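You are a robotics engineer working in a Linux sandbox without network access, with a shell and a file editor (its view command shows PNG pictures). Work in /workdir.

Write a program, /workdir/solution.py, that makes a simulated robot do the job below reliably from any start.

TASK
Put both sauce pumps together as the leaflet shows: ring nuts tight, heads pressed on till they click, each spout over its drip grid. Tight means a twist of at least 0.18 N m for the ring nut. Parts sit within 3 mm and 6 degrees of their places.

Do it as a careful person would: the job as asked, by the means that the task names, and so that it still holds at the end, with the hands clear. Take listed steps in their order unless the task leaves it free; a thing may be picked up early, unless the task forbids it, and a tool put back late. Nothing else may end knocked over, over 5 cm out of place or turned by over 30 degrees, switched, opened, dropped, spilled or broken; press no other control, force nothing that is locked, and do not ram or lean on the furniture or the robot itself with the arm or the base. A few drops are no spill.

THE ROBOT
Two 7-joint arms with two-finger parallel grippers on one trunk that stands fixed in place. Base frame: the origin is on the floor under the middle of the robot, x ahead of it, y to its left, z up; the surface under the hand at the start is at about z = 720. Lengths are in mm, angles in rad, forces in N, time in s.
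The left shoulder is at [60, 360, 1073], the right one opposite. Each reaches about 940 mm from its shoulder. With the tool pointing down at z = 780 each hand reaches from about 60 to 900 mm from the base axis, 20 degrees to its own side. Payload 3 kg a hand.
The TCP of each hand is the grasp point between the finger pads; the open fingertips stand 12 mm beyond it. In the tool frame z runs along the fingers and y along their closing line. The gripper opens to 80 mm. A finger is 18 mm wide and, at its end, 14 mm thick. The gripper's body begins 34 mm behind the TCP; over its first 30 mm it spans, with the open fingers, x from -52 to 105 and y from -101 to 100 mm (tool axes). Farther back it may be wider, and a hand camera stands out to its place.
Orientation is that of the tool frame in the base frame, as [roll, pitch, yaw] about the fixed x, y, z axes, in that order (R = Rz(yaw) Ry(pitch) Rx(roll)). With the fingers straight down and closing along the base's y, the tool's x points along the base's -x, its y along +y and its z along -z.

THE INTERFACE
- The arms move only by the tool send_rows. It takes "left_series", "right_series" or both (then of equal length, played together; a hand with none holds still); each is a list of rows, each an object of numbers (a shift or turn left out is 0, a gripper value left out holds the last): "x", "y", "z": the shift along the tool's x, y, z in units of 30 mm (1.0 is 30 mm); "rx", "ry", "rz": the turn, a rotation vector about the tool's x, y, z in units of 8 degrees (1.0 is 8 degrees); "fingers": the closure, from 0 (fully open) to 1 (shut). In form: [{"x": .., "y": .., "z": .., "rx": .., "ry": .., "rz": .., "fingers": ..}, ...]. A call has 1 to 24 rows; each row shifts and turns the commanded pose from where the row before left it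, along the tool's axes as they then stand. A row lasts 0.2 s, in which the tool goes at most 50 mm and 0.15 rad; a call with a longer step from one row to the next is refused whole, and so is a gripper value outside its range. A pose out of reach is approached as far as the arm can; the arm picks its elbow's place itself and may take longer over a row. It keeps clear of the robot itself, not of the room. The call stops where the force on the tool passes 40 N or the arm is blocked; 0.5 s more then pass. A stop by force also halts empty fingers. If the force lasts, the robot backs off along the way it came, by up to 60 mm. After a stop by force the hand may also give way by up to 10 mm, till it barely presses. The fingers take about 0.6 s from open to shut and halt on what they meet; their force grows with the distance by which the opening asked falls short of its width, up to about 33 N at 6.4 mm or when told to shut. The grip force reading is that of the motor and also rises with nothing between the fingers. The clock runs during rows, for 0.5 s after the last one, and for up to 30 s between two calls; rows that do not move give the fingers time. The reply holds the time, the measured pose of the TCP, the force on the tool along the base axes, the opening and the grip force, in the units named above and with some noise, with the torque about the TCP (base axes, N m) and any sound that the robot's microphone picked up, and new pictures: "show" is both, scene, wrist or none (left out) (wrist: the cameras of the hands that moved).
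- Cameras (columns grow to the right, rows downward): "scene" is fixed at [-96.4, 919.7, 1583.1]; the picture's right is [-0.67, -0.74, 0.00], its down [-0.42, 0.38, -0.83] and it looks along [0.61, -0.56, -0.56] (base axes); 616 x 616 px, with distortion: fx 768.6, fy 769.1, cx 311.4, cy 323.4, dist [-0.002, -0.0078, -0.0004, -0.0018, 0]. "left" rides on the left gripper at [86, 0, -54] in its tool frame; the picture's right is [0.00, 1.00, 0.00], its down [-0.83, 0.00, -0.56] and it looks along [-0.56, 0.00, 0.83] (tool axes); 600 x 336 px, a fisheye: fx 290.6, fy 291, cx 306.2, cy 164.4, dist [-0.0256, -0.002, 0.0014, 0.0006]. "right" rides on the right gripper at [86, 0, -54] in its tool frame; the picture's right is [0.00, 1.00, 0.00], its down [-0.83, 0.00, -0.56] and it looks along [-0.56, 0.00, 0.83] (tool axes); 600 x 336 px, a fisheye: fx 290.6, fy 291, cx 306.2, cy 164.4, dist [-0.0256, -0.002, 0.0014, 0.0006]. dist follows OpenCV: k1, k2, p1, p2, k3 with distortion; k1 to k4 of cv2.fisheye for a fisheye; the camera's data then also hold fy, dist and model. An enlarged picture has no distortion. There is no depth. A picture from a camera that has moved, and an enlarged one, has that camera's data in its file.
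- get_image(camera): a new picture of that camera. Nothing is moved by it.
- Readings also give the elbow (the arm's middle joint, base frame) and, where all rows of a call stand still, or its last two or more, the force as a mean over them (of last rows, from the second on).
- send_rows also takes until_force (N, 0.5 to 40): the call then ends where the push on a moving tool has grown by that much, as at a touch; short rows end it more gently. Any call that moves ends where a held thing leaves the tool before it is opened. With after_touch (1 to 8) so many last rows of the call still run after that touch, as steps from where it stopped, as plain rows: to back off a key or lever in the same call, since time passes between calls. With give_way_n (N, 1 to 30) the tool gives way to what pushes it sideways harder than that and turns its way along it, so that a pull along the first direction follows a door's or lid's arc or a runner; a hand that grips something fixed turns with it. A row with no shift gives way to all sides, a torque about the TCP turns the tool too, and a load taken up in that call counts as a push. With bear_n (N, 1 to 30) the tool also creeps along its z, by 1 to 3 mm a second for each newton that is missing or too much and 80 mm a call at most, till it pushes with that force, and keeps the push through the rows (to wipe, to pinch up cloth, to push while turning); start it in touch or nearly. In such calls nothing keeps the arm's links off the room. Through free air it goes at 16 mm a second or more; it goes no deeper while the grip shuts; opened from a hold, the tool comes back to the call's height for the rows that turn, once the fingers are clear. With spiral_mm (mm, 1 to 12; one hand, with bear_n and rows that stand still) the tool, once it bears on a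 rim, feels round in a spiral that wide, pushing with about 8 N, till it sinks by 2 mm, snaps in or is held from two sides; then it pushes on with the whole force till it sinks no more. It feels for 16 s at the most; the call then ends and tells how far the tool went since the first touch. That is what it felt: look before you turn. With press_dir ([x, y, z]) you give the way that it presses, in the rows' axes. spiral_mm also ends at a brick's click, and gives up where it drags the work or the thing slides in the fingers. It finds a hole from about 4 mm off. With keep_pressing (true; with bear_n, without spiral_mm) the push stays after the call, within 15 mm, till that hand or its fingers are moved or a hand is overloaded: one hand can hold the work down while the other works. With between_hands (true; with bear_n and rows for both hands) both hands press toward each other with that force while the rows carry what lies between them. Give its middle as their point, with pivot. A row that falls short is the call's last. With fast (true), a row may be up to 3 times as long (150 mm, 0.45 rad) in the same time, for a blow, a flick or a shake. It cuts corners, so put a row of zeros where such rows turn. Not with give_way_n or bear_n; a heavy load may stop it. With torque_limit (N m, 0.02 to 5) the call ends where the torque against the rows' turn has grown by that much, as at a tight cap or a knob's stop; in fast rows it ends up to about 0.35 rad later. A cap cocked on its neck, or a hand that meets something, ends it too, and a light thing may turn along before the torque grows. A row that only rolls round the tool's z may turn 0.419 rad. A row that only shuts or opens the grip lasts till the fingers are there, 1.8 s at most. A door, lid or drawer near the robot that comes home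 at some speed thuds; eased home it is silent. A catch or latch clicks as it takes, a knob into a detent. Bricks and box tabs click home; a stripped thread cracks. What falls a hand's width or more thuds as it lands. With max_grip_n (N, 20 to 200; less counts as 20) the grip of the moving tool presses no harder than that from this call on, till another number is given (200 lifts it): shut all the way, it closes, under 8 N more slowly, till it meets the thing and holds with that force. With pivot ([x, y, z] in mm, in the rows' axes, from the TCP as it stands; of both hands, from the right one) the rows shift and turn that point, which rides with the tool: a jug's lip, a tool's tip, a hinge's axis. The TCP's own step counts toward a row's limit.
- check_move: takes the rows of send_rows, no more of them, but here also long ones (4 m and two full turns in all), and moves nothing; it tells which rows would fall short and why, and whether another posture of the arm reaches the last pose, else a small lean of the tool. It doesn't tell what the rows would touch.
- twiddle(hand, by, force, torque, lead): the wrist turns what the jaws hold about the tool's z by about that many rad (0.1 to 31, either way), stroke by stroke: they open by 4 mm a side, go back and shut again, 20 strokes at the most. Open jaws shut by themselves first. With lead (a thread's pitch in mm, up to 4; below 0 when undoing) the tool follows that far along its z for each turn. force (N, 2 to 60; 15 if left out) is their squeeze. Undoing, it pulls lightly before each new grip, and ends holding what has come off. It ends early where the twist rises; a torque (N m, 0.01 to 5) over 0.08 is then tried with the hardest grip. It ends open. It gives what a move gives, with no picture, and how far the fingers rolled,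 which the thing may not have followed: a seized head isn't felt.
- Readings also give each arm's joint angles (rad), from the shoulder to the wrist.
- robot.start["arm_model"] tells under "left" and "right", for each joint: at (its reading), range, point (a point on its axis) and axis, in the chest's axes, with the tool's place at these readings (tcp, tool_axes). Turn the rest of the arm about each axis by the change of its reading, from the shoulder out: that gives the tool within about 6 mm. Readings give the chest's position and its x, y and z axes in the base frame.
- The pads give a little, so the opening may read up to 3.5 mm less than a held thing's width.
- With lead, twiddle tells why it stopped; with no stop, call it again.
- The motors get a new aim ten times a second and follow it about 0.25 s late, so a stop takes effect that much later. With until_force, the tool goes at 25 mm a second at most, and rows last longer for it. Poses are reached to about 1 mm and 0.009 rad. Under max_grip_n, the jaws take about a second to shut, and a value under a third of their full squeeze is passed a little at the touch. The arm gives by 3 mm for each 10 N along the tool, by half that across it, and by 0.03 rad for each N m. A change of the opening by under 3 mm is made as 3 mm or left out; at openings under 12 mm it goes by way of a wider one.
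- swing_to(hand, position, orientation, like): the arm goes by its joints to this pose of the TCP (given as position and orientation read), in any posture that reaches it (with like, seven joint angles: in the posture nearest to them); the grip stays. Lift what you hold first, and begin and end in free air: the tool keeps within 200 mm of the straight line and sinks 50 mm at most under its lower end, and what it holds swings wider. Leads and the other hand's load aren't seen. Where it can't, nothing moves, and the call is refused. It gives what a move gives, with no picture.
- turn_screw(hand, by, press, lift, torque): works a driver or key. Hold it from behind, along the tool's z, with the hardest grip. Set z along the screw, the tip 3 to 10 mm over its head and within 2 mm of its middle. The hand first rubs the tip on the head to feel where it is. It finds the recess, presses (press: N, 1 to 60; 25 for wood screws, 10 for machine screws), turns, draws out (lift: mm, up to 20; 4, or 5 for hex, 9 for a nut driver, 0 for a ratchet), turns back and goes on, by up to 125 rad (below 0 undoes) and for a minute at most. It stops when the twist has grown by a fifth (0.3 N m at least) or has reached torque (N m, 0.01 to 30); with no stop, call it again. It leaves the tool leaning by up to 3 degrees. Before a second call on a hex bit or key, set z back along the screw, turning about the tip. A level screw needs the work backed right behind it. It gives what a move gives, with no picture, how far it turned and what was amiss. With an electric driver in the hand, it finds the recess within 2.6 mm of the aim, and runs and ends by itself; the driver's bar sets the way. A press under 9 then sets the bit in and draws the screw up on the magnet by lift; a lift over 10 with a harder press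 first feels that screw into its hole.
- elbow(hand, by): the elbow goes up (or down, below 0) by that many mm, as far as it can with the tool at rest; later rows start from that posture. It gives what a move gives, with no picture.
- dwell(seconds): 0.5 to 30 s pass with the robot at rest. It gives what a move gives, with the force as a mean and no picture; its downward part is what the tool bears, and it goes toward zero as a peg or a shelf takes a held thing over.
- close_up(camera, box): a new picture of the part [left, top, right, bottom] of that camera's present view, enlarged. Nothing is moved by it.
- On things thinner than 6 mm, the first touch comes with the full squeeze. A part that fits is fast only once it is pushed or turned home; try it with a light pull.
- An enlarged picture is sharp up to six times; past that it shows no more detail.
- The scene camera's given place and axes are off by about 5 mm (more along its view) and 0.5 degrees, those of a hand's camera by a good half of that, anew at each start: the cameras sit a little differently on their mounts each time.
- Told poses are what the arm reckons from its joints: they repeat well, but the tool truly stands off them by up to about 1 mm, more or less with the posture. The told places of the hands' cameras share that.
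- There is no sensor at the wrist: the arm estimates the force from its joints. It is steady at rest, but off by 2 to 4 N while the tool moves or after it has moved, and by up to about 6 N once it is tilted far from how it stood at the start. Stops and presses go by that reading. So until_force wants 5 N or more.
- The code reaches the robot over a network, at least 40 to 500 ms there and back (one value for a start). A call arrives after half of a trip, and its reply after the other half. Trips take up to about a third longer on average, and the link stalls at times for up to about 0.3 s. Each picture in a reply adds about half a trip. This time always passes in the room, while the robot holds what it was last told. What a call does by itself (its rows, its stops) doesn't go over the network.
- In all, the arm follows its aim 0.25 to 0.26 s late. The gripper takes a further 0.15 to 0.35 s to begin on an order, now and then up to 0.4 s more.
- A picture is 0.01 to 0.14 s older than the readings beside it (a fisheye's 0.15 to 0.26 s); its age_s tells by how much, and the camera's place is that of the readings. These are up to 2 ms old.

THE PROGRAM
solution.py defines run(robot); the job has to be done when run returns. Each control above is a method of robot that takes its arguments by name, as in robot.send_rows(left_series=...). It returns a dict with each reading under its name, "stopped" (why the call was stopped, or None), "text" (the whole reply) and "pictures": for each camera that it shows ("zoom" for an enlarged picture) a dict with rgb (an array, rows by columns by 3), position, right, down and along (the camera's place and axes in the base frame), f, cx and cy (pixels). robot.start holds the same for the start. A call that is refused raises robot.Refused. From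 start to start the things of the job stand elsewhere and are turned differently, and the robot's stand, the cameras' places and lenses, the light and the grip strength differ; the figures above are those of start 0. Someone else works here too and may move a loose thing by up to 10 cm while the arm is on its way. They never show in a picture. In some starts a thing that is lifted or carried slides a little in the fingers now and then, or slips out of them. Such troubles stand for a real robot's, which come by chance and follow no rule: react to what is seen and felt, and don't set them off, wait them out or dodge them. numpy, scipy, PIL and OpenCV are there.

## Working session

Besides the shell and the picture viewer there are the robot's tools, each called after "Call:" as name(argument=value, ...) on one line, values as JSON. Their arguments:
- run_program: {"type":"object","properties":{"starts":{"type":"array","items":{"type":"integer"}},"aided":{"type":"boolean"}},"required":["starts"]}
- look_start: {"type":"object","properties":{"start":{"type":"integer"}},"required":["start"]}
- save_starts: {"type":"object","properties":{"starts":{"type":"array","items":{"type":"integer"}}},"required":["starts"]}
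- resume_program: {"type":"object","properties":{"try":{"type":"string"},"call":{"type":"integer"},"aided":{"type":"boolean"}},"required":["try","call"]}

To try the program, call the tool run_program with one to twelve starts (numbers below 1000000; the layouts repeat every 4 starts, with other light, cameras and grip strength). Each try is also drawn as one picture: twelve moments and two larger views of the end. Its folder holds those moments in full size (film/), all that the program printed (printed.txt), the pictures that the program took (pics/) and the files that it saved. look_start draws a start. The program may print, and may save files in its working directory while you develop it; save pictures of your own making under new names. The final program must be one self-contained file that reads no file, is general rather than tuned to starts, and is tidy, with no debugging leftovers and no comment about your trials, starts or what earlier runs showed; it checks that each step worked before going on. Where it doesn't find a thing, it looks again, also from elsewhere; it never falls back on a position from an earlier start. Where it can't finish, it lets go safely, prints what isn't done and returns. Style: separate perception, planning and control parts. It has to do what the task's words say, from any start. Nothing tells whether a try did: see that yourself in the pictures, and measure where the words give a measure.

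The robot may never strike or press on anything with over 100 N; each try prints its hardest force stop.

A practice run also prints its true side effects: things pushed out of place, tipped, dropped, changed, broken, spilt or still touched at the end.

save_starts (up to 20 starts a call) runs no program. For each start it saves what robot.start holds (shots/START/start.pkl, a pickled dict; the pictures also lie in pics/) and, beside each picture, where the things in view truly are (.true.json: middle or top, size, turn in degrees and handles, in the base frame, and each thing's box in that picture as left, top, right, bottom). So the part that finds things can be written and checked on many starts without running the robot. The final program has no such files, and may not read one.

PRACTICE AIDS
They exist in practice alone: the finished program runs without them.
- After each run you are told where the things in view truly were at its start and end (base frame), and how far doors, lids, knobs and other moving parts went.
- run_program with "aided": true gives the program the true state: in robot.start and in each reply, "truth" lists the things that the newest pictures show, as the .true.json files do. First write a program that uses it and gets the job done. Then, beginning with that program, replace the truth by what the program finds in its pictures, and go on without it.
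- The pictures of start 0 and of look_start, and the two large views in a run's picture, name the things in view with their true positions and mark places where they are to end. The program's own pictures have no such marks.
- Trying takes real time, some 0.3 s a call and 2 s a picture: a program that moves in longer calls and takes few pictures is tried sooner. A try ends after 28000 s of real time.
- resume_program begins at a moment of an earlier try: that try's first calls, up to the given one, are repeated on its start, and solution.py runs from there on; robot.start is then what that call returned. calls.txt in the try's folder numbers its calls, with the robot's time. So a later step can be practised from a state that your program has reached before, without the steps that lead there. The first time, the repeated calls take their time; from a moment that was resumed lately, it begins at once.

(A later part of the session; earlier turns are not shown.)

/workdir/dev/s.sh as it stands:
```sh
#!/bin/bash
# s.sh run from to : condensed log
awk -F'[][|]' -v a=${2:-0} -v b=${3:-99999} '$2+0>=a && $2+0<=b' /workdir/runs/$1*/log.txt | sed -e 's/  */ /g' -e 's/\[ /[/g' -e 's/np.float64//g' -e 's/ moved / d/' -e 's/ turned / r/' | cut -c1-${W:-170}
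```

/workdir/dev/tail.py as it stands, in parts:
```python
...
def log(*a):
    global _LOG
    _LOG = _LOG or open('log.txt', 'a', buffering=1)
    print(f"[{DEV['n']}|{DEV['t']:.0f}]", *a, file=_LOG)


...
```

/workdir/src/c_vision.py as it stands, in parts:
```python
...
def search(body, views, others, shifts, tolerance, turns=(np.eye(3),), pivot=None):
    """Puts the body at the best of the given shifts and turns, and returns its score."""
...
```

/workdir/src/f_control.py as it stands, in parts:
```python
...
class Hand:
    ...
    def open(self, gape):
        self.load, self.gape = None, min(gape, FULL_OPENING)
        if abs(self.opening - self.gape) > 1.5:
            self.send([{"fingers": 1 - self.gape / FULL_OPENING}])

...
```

Call:
run_program(starts=[20,21,22,23,24,25,26,27])

```text
start 20: the program ran to its end; ended at 1274 s after 964 calls; force stops 0; side effects: none; picture: runs/020_start20/film.png
truly, at the start (base frame, mm): sauce station middle [767.0, 184.0, 769.0], turned -87.0 degrees; drip grid middle [618.0, 369.0, 730.0], turned -89.0 degrees; pump lid middle [864.0, 407.0, 738.0], turned -76.0 degrees; pump barrel middle [858.0, 547.0, 769.0], turned -106.0 degrees; valve ball middle [590.0, 227.0, 738.0], turned -100.0 degrees; spring middle [775.0, -67.0, 748.0], turned -104.0 degrees; plunger middle [733.0, 469.0, 762.0], turned -91.0 degrees; portion collar middle [755.0, 16.0, 729.0], turned -83.0 degrees; drip grid middle [617.0, 45.0, 730.0], turned -71.0 degrees; pump lid middle [866.0, -31.0, 738.0], turned -95.0 degrees; pump barrel middle [853.0, -172.0, 769.0], turned -101.0 degrees; valve ball middle [582.0, 184.0, 738.0], turned -100.0 degrees; spring middle [711.0, -128.0, 748.0], turned -108.0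 degrees; plunger middle [796.0, 568.0, 762.0], turned -99.0 degrees; portion collar middle [715.0, 33.0, 729.0], turned -85.0 degrees; ring nut middle [714.0, 388.0, 736.0], turned -116.0 degrees
truly, at the end (base frame, mm): sauce station middle [767.0, 184.0, 769.0], turned -87.0 degrees; drip grid middle [706.0, 239.0, 738.0], turned -86.0 degrees; pump lid middle [793.0, 243.0, 823.0], turned -88.0 degrees; pump barrel middle [799.0, 128.0, 805.0], turned -145.0 degrees; valve ball middle [799.0, 128.0, 769.0], turned -146.0 degrees; spring middle [800.0, 127.0, 791.0], turned -94.0 degrees; plunger middle [793.0, 243.0, 856.0], turned -107.0 degrees; portion collar middle [793.0, 243.0, 861.0], turned -130.0 degrees; drip grid middle [712.0, 124.0, 738.0], turned 93.0 degrees; pump lid middle [799.0, 128.0, 823.0], turned -88.0 degrees; pump barrel middle [793.0, 244.0, 805.0], turned -49.0 degrees; valve ball middle [793.0, 244.0, 769.0], turned -168.0 degrees; spring middle [792.0, 243.0, 791.0], turned -79.0 degrees; plunger middle [799.0, 127.0, 856.0], turned 161.0 degrees; portion collar middle [799.0, 127.0, 861.0], turned -172.0 degrees; ring nut middle [793.0, 243.0, 842.0], turned 64.0 degrees
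ring nut of the yellow pump: the ring nut does not come tight
Both pumps are put together.

start 21: the program ran to its end; ended at 373 s after 300 calls; force stops 0; side effects: none; picture: runs/020_start21/film.png
truly, at the start (base frame, mm): sauce station middle [790.0, 208.0, 769.0], turned -94.0 degrees; drip grid middle [637.0, 274.0, 730.0], turned -101.0 degrees; pump lid middle [845.0, 405.0, 738.0], turned -87.0 degrees; pump barrel middle [945.0, 540.0, 766.0], turned -116.0 degrees; valve ball middle [586.0, 194.0, 738.0], turned -70.0 degrees; spring middle [789.0, -148.0, 748.0], turned -104.0 degrees; plunger middle [707.0, 564.0, 762.0], turned -64.0 degrees; portion collar middle [741.0, 28.0, 729.0], turned -104.0 degrees; drip grid middle [607.0, 67.0, 730.0], turned -87.0 degrees; pump lid middle [844.0, -31.0, 738.0], turned -72.0 degrees; pump barrel middle [868.0, -183.0, 769.0], turned -94.0 degrees; valve ball middle [602.0, 152.0, 738.0], turned -70.0 degrees; spring middle [703.0, -140.0, 748.0], turned -72.0 degrees; plunger middle [815.0, 535.0, 762.0], turned -101.0 degrees; portion collar middle [662.0, 57.0, 729.0], turned -104.0 degrees; ring nut middle [741.0, 411.0, 736.0], turned -81.0 degrees
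truly, at the end (base frame, mm): sauce station middle [790.0, 208.0, 769.0], turned -94.0 degrees; drip grid middle [736.0, 269.0, 738.0], turned -94.0 degrees; pump lid middle [823.0, 264.0, 823.0], turned -4.0 degrees; pump barrel middle [945.0, 540.0, 766.0], turned -116.0 degrees; valve ball middle [586.0, 194.0, 738.0], turned -70.0 degrees; spring middle [789.0, -148.0, 748.0], turned -104.0 degrees; plunger middle [707.0, 564.0, 762.0], turned -64.0 degrees; portion collar middle [741.0, 28.0, 729.0], turned -104.0 degrees; drip grid middle [728.0, 155.0, 738.0], turned 86.0 degrees; pump lid middle [815.0, 148.0, 823.0], turned -94.0 degrees; pump barrel middle [824.0, 264.0, 805.0], turned -38.0 degrees; valve ball middle [602.0, 152.0, 738.0], turned -70.0 degrees; spring middle [703.0, -140.0, 748.0], turned -72.0 degrees; plunger middle [815.0, 535.0, 762.0], turned -101.0 degrees; portion collar middle [662.0, 57.0, 729.0], turned -104.0 degrees; ring nut middle [741.0, 411.0, 736.0], turned -81.0 degrees
barrel of the yellow pump: the barrel is not where it was
barrel of the yellow pump: the right camera has no way to look at a part
barrel of the yellow pump: the right camera has no way to look at a part
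barrel of the yellow pump: the right camera has no way to look at a part
barrel of the yellow pump: the right camera has no way to look at a part
barrel of the yellow pump: the right camera has no way to look at a part
barrel of the yellow pump: the right camera has no way to look at a part
barrel of the yellow pump: the right camera has no way to look at a part
Stopped: the barrel could not be fitted.
Not done: barrel of the yellow pump, ball of the red pump, ball of the yellow pump, spring of the red pump, spring of the yellow pump, plunger of the red pump, plunger of the yellow pump, ring nut of the red pump, ring nut of the yellow pump, collar of the red pump, collar of the yellow pump, head of the red pump, head of the yellow pump

start 22: the program ran to its end; ended at 300 s after 218 calls; force stops 0; side effects: none; picture: runs/020_start22/film.png
truly, at the start (base frame, mm): sauce station middle [820.0, 188.0, 769.0], turned -104.0 degrees; drip grid middle [598.0, 346.0, 730.0], turned -91.0 degrees; pump lid middle [890.0, 416.0, 738.0], turned -94.0 degrees; pump barrel middle [875.0, 562.0, 769.0], turned -89.0 degrees; valve ball middle [588.0, 192.0, 738.0], turned -56.0 degrees; spring middle [779.0, -140.0, 748.0], turned -113.0 degrees; plunger middle [785.0, 425.0, 762.0], turned -121.0 degrees; portion collar middle [779.0, 5.0, 729.0], turned -111.0 degrees; drip grid middle [620.0, 86.0, 730.0], turned -89.0 degrees; pump lid middle [879.0, -42.0, 738.0], turned -94.0 degrees; pump barrel middle [888.0, -143.0, 769.0], turned -125.0 degrees; valve ball middle [613.0, 155.0, 738.0], turned -56.0 degrees; spring middle [779.0, -188.0, 748.0], turned -98.0 degrees; plunger middle [746.0, 534.0, 762.0], turned -57.0 degrees;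 portion collar middle [731.0, 16.0, 729.0], turned -74.0 degrees; ring nut middle [700.0, 368.0, 736.0], turned -88.0 degrees
truly, at the end (base frame, mm): sauce station middle [820.0, 188.0, 769.0], turned -104.0 degrees; drip grid middle [779.0, 258.0, 738.0], turned -105.0 degrees; pump lid middle [958.0, 483.0, 737.0], turned -88.0 degrees; pump barrel middle [875.0, 562.0, 769.0], turned -89.0 degrees; valve ball middle [588.0, 192.0, 738.0], turned -56.0 degrees; spring middle [779.0, -140.0, 748.0], turned -113.0 degrees; plunger middle [785.0, 425.0, 762.0], turned -121.0 degrees; portion collar middle [779.0, 5.0, 729.0], turned -111.0 degrees; drip grid middle [749.0, 146.0, 738.0], turned 76.0 degrees; pump lid middle [879.0, -42.0, 738.0], turned -94.0 degrees; pump barrel middle [888.0, -143.0, 769.0], turned -125.0 degrees; valve ball middle [613.0, 155.0, 738.0], turned -56.0 degrees; spring middle [779.0, -188.0, 748.0], turned -98.0 degrees; plunger middle [746.0, 534.0, 762.0], turned -57.0 degrees; portion collar middle [731.0, 16.0, 729.0], turned -74.0 degrees; ring nut middle [700.0, 368.0, 736.0], turned -88.0 degrees
lid of the red pump: the lid does not go to its place
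lid of the red pump: the lid does not go to its place
lid of the red pump: the lid is not where it was
lid of the red pump: the right camera has no way to look at a part
lid of the red pump: the right camera has no way to look at a part
lid of the red pump: the right camera has no way to look at a part
lid of the red pump: the right camera has no way to look at a part
lid of the red pump: the right camera has no way to look at a part
Stopped: the lid could not be fitted.
Not done: lid of the red pump, lid of the yellow pump, barrel of the red pump, barrel of the yellow pump, ball of the red pump, ball of the yellow pump, spring of the red pump, spring of the yellow pump, plunger of the red pump, plunger of the yellow pump, ring nut of the red pump, ring nut of the yellow pump, collar of the red pump, collar of the yellow pump, head of the red pump, head of the yellow pump

start 23: the program ran to its end; ended at 1264 s after 977 calls; force stops 0; side effects: none; picture: runs/020_start23/film.png
truly, at the start (base frame, mm): sauce station middle [816.0, 198.0, 769.0], turned -96.0 degrees; drip grid middle [641.0, 326.0, 730.0], turned -64.0 degrees; pump lid middle [881.0, 426.0, 738.0], turned -99.0 degrees; pump barrel middle [886.0, 535.0, 769.0], turned -103.0 degrees; valve ball middle [632.0, 204.0, 738.0], turned -110.0 degrees; spring middle [796.0, -148.0, 748.0], turned -65.0 degrees; plunger middle [734.0, 559.0, 762.0], turned -104.0 degrees; portion collar middle [740.0, -3.0, 729.0], turned -105.0 degrees; drip grid middle [611.0, 75.0, 730.0], turned -83.0 degrees; pump lid middle [871.0, -20.0, 738.0], turned -102.0 degrees; pump barrel middle [858.0, -142.0, 769.0], turned -61.0 degrees; valve ball middle [617.0, 163.0, 738.0], turned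 -110.0 degrees; spring middle [751.0, -177.0, 748.0], turned -85.0 degrees; plunger middle [802.0, 573.0, 762.0], turned -89.0 degrees; portion collar middle [673.0, 108.0, 729.0], turned -89.0 degrees; ring nut middle [764.0, 422.0, 736.0], turned -58.0 degrees
truly, at the end (base frame, mm): sauce station middle [816.0, 198.0, 769.0], turned -96.0 degrees; drip grid middle [764.0, 261.0, 738.0], turned -95.0 degrees; pump lid middle [850.0, 254.0, 823.0], turned 174.0 degrees; pump barrel middle [840.0, 137.0, 805.0], turned -117.0 degrees; valve ball middle [850.0, 253.0, 769.0], turned 8.0 degrees; spring middle [840.0, 137.0, 791.0], turned -30.0 degrees; plunger middle [850.0, 253.0, 856.0], turned 179.0 degrees; portion collar middle [840.0, 137.0, 861.0], turned -150.0 degrees; drip grid middle [752.0, 146.0, 738.0], turned 84.0 degrees; pump lid middle [840.0, 137.0, 823.0], turned 174.0 degrees; pump barrel middle [850.0, 253.0, 805.0], turned -27.0 degrees; valve ball middle [840.0, 137.0, 769.0], turned 86.0 degrees; spring middle [850.0, 254.0, 791.0], turned -58.0 degrees; plunger middle [840.0, 137.0, 856.0], turned 173.0 degrees; portion collar middle [850.0, 253.0, 861.0], turned -95.0 degrees; ring nut middle [840.0, 137.0, 842.0], turned 39.0 degrees
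Both pumps are put together.

start 24: the program ran to its end; ended at 1539 s after 1032 calls; force stops 0; side effects: none; picture: runs/020_start24/film.png
truly, at the start (base frame, mm): sauce station middle [767.0, 184.0, 769.0], turned -87.0 degrees; drip grid middle [618.0, 369.0, 730.0], turned -89.0 degrees; pump lid middle [864.0, 407.0, 738.0], turned -76.0 degrees; pump barrel middle [858.0, 547.0, 769.0], turned -106.0 degrees; valve ball middle [590.0, 227.0, 738.0], turned -100.0 degrees; spring middle [775.0, -67.0, 748.0], turned -104.0 degrees; plunger middle [733.0, 469.0, 762.0], turned -91.0 degrees; portion collar middle [755.0, 16.0, 729.0], turned -83.0 degrees; drip grid middle [617.0, 45.0, 730.0], turned -71.0 degrees; pump lid middle [866.0, -31.0, 738.0], turned -95.0 degrees; pump barrel middle [853.0, -172.0, 769.0], turned -101.0 degrees; valve ball middle [582.0, 184.0, 738.0], turned -100.0 degrees; spring middle [711.0, -128.0, 748.0], turned -108.0 degrees; plunger middle [796.0, 568.0, 762.0], turned -99.0 degrees; portion collar middle [715.0, 33.0, 729.0], turned -85.0 degrees; ring nut middle [714.0, 388.0, 736.0], turned -116.0 degrees
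truly, at the end (base frame, mm): sauce station middle [767.0, 184.0, 769.0], turned -87.0 degrees; drip grid middle [706.0, 238.0, 738.0], turned 92.0 degrees; pump lid middle [792.0, 244.0, 823.0], turned -87.0 degrees; pump barrel middle [798.0, 128.0, 805.0], turned -173.0 degrees; valve ball middle [798.0, 128.0, 769.0], turned -170.0 degrees; spring middle [798.0, 127.0, 791.0], turned -97.0 degrees; plunger middle [792.0, 244.0, 856.0], turned -105.0 degrees; portion collar middle [792.0, 244.0, 861.0], turned -130.0 degrees; drip grid middle [713.0, 124.0, 738.0], turned 93.0 degrees; pump lid middle [799.0, 127.0, 823.0], turned -88.0 degrees; pump barrel middle [792.0, 244.0, 805.0], turned -48.0 degrees; valve ball middle [792.0, 244.0, 769.0], turned 35.0 degrees; spring middle [792.0, 243.0, 791.0], turned -76.0 degrees; plunger middle [799.0, 127.0, 855.0], turned 148.0 degrees; portion collar middle [799.0, 127.0, 861.0], turned -173.0 degrees; ring nut middle [792.0, 244.0, 842.0], turned -13.0 degrees
lid of the yellow pump: the lid slipped out of the fingers
ring nut of the red pump: the ring nut does not come tight
ring nut of the yellow pump: the ring nut does not come tight
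Both pumps are put together.

start 25: the program ran to its end; ended at 658 s after 416 calls; force stops 0; side effects: sp barrel is still touched; picture: runs/020_start25/film.png
truly, at the start (base frame, mm): sauce station middle [790.0, 208.0, 769.0], turned -94.0 degrees; drip grid middle [637.0, 274.0, 730.0], turned -101.0 degrees; pump lid middle [845.0, 405.0, 738.0], turned -87.0 degrees; pump barrel middle [945.0, 540.0, 766.0], turned -116.0 degrees; valve ball middle [586.0, 194.0, 738.0], turned -70.0 degrees; spring middle [789.0, -148.0, 748.0], turned -104.0 degrees; plunger middle [707.0, 564.0, 762.0], turned -64.0 degrees; portion collar middle [741.0, 28.0, 729.0], turned -104.0 degrees; drip grid middle [607.0, 67.0, 730.0], turned -87.0 degrees; pump lid middle [844.0, -31.0, 738.0], turned -72.0 degrees; pump barrel middle [868.0, -183.0, 769.0], turned -94.0 degrees; valve ball middle [602.0, 152.0, 738.0], turned -70.0 degrees; spring middle [703.0, -140.0, 748.0], turned -72.0 degrees; plunger middle [815.0, 535.0, 762.0], turned -101.0 degrees; portion collar middle [662.0, 57.0, 729.0], turned -104.0 degrees; ring nut middle [741.0, 411.0, 736.0], turned -81.0 degrees
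truly, at the end (base frame, mm): sauce station middle [790.0, 208.0, 769.0], turned -94.0 degrees; drip grid middle [735.0, 270.0, 738.0], turned -94.0 degrees; pump lid middle [822.0, 264.0, 823.0], turned -4.0 degrees; pump barrel middle [642.0, 237.0, 839.0], turned -135.0 degrees; valve ball middle [586.0, 194.0, 738.0], turned -70.0 degrees; spring middle [789.0, -148.0, 748.0], turned -104.0 degrees; plunger middle [707.0, 564.0, 762.0], turned -64.0 degrees; portion collar middle [741.0, 28.0, 729.0], turned -104.0 degrees; drip grid middle [728.0, 155.0, 738.0], turned 87.0 degrees; pump lid middle [815.0, 149.0, 823.0], turned -4.0 degrees; pump barrel middle [822.0, 264.0, 805.0], turned -38.0 degrees; valve ball middle [602.0, 152.0, 738.0], turned -70.0 degrees; spring middle [703.0, -140.0, 748.0], turned -72.0 degrees; plunger middle [815.0, 535.0, 762.0], turned -101.0 degrees; portion collar middle [662.0, 57.0, 729.0], turned -104.0 degrees; ring nut middle [741.0, 411.0, 736.0], turned -81.0 degrees
barrel of the yellow pump: the left hand does not get where it is sent
barrel of the yellow pump: the left hand does not get where it is sent
barrel of the yellow pump: the left hand does not get where it is sent
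barrel of the yellow pump: the left hand does not get where it is sent
barrel of the yellow pump: the left hand does not get where it is sent
barrel of the yellow pump: the left hand does not get where it is sent
barrel of the yellow pump: the left hand does not get where it is sent
barrel of the yellow pump: the left hand does not get where it is sent
Stopped: the barrel could not be fitted.
Stopped: the left hand does not get where it is sent.
Not done: barrel of the yellow pump, ball of the red pump, ball of the yellow pump, spring of the red pump, spring of the yellow pump, plunger of the red pump, plunger of the yellow pump, ring nut of the red pump, ring nut of the yellow pump, collar of the red pump, collar of the yellow pump, head of the red pump, head of the yellow pump

start 26: the program ran to its end; ended at 1207 s after 933 calls; force stops 0; side effects: none; picture: runs/020_start26/film.png
truly, at the start (base frame, mm): sauce station middle [820.0, 188.0, 769.0], turned -104.0 degrees; drip grid middle [598.0, 346.0, 730.0], turned -91.0 degrees; pump lid middle [890.0, 416.0, 738.0], turned -94.0 degrees; pump barrel middle [875.0, 562.0, 769.0], turned -89.0 degrees; valve ball middle [588.0, 192.0, 738.0], turned -56.0 degrees; spring middle [779.0, -140.0, 748.0], turned -113.0 degrees; plunger middle [785.0, 425.0, 762.0], turned -121.0 degrees; portion collar middle [779.0, 5.0, 729.0], turned -111.0 degrees; drip grid middle [620.0, 86.0, 730.0], turned -89.0 degrees; pump lid middle [879.0, -42.0, 738.0], turned -94.0 degrees; pump barrel middle [888.0, -143.0, 769.0], turned -125.0 degrees; valve ball middle [613.0, 155.0, 738.0], turned -56.0 degrees; spring middle [779.0, -188.0, 748.0], turned -98.0 degrees; plunger middle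 [746.0, 534.0, 762.0], turned -57.0 degrees; portion collar middle [731.0, 16.0, 729.0], turned -74.0 degrees; ring nut middle [700.0, 368.0, 736.0], turned -88.0 degrees
truly, at the end (base frame, mm): sauce station middle [820.0, 188.0, 769.0], turned -104.0 degrees; drip grid middle [778.0, 258.0, 738.0], turned -104.0 degrees; pump lid middle [862.0, 237.0, 823.0], turned -105.0 degrees; pump barrel middle [833.0, 124.0, 805.0], turned -112.0 degrees; valve ball middle [833.0, 124.0, 769.0], turned -160.0 degrees; spring middle [833.0, 123.0, 791.0], turned -95.0 degrees; plunger middle [863.0, 236.0, 855.0], turned -133.0 degrees; portion collar middle [779.0, 5.0, 729.0], turned -111.0 degrees; drip grid middle [749.0, 146.0, 738.0], turned -106.0 degrees; pump lid middle [833.0, 124.0, 823.0], turned -105.0 degrees; pump barrel middle [862.0, 236.0, 805.0], turned -84.0 degrees; valve ball middle [862.0, 236.0, 769.0], turned 133.0 degrees; spring middle [863.0, 235.0, 791.0], turned -106.0 degrees; plunger middle [833.0, 124.0, 855.0], turned -124.0 degrees; portion collar middle [731.0, 16.0, 729.0], turned -74.0 degrees; ring nut middle [862.0, 237.0, 842.0], turned 27.0 degrees
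lid of the yellow pump: the right hand does not get where it is sent
ball of the yellow pump: the portion collar is not where it was
ring nut of the yellow pump: the left fingers shut to 26 mm on a part of 52 mm
ring nut of the yellow pump: the left fingers shut to 26 mm on a part of 52 mm
collar of the red pump: the portion collar is not where it was
collar of the red pump: the portion collar is not where it was
collar of the red pump: the portion collar is not where it was
collar of the red pump: the portion collar is not where it was
collar of the red pump: the portion collar is not where it was
collar of the red pump: the portion collar is not where it was
collar of the red pump: the portion collar is not where it was
collar of the red pump: the portion collar is not where it was
Stopped: the collar could not be fitted.
Not done: collar of the red pump, collar of the yellow pump, head of the red pump, head of the yellow pump

start 27: the program ran to its end; ended at 1460 s after 1094 calls; force stops 0; side effects: none; picture: runs/020_start27/film.png
truly, at the start (base frame, mm): sauce station middle [816.0, 198.0, 769.0], turned -96.0 degrees; drip grid middle [641.0, 326.0, 730.0], turned -64.0 degrees; pump lid middle [881.0, 426.0, 738.0], turned -99.0 degrees; pump barrel middle [886.0, 535.0, 769.0], turned -103.0 degrees; valve ball middle [632.0, 204.0, 738.0], turned -110.0 degrees; spring middle [796.0, -148.0, 748.0], turned -65.0 degrees; plunger middle [734.0, 559.0, 762.0], turned -104.0 degrees; portion collar middle [740.0, -3.0, 729.0], turned -105.0 degrees; drip grid middle [611.0, 75.0, 730.0], turned -83.0 degrees; pump lid middle [871.0, -20.0, 738.0], turned -102.0 degrees; pump barrel middle [858.0, -142.0, 769.0], turned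 -61.0 degrees; valve ball middle [617.0, 163.0, 738.0], turned -110.0 degrees; spring middle [751.0, -177.0, 748.0], turned -85.0 degrees; plunger middle [802.0, 573.0, 762.0], turned -89.0 degrees; portion collar middle [673.0, 108.0, 729.0], turned -89.0 degrees; ring nut middle [764.0, 422.0, 736.0], turned -58.0 degrees
truly, at the end (base frame, mm): sauce station middle [816.0, 198.0, 769.0], turned -96.0 degrees; drip grid middle [763.0, 262.0, 738.0], turned -97.0 degrees; pump lid middle [850.0, 254.0, 823.0], turned 174.0 degrees; pump barrel middle [839.0, 138.0, 805.0], turned -126.0 degrees; valve ball middle [850.0, 254.0, 769.0], turned 44.0 degrees; spring middle [838.0, 138.0, 791.0], turned -27.0 degrees; plunger middle [850.0, 254.0, 856.0], turned -175.0 degrees; portion collar middle [839.0, 138.0, 861.0], turned -151.0 degrees; drip grid middle [753.0, 145.0, 738.0], turned -95.0 degrees; pump lid middle [839.0, 138.0, 823.0], turned 174.0 degrees; pump barrel middle [850.0, 254.0, 805.0], turned -27.0 degrees; valve ball middle [839.0, 138.0, 769.0], turned 95.0 degrees; spring middle [850.0, 254.0, 791.0], turned -51.0 degrees; plunger middle [839.0, 138.0, 855.0], turned -158.0 degrees; portion collar middle [849.0, 254.0, 861.0], turned -92.0 degrees; ring nut middle [839.0, 138.0, 842.0], turned 141.0 degrees
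drip grid of the red pump: the drip grid is not where it was
ring nut of the yellow pump: the ring nut does not come tight
Both pumps are put together.
```

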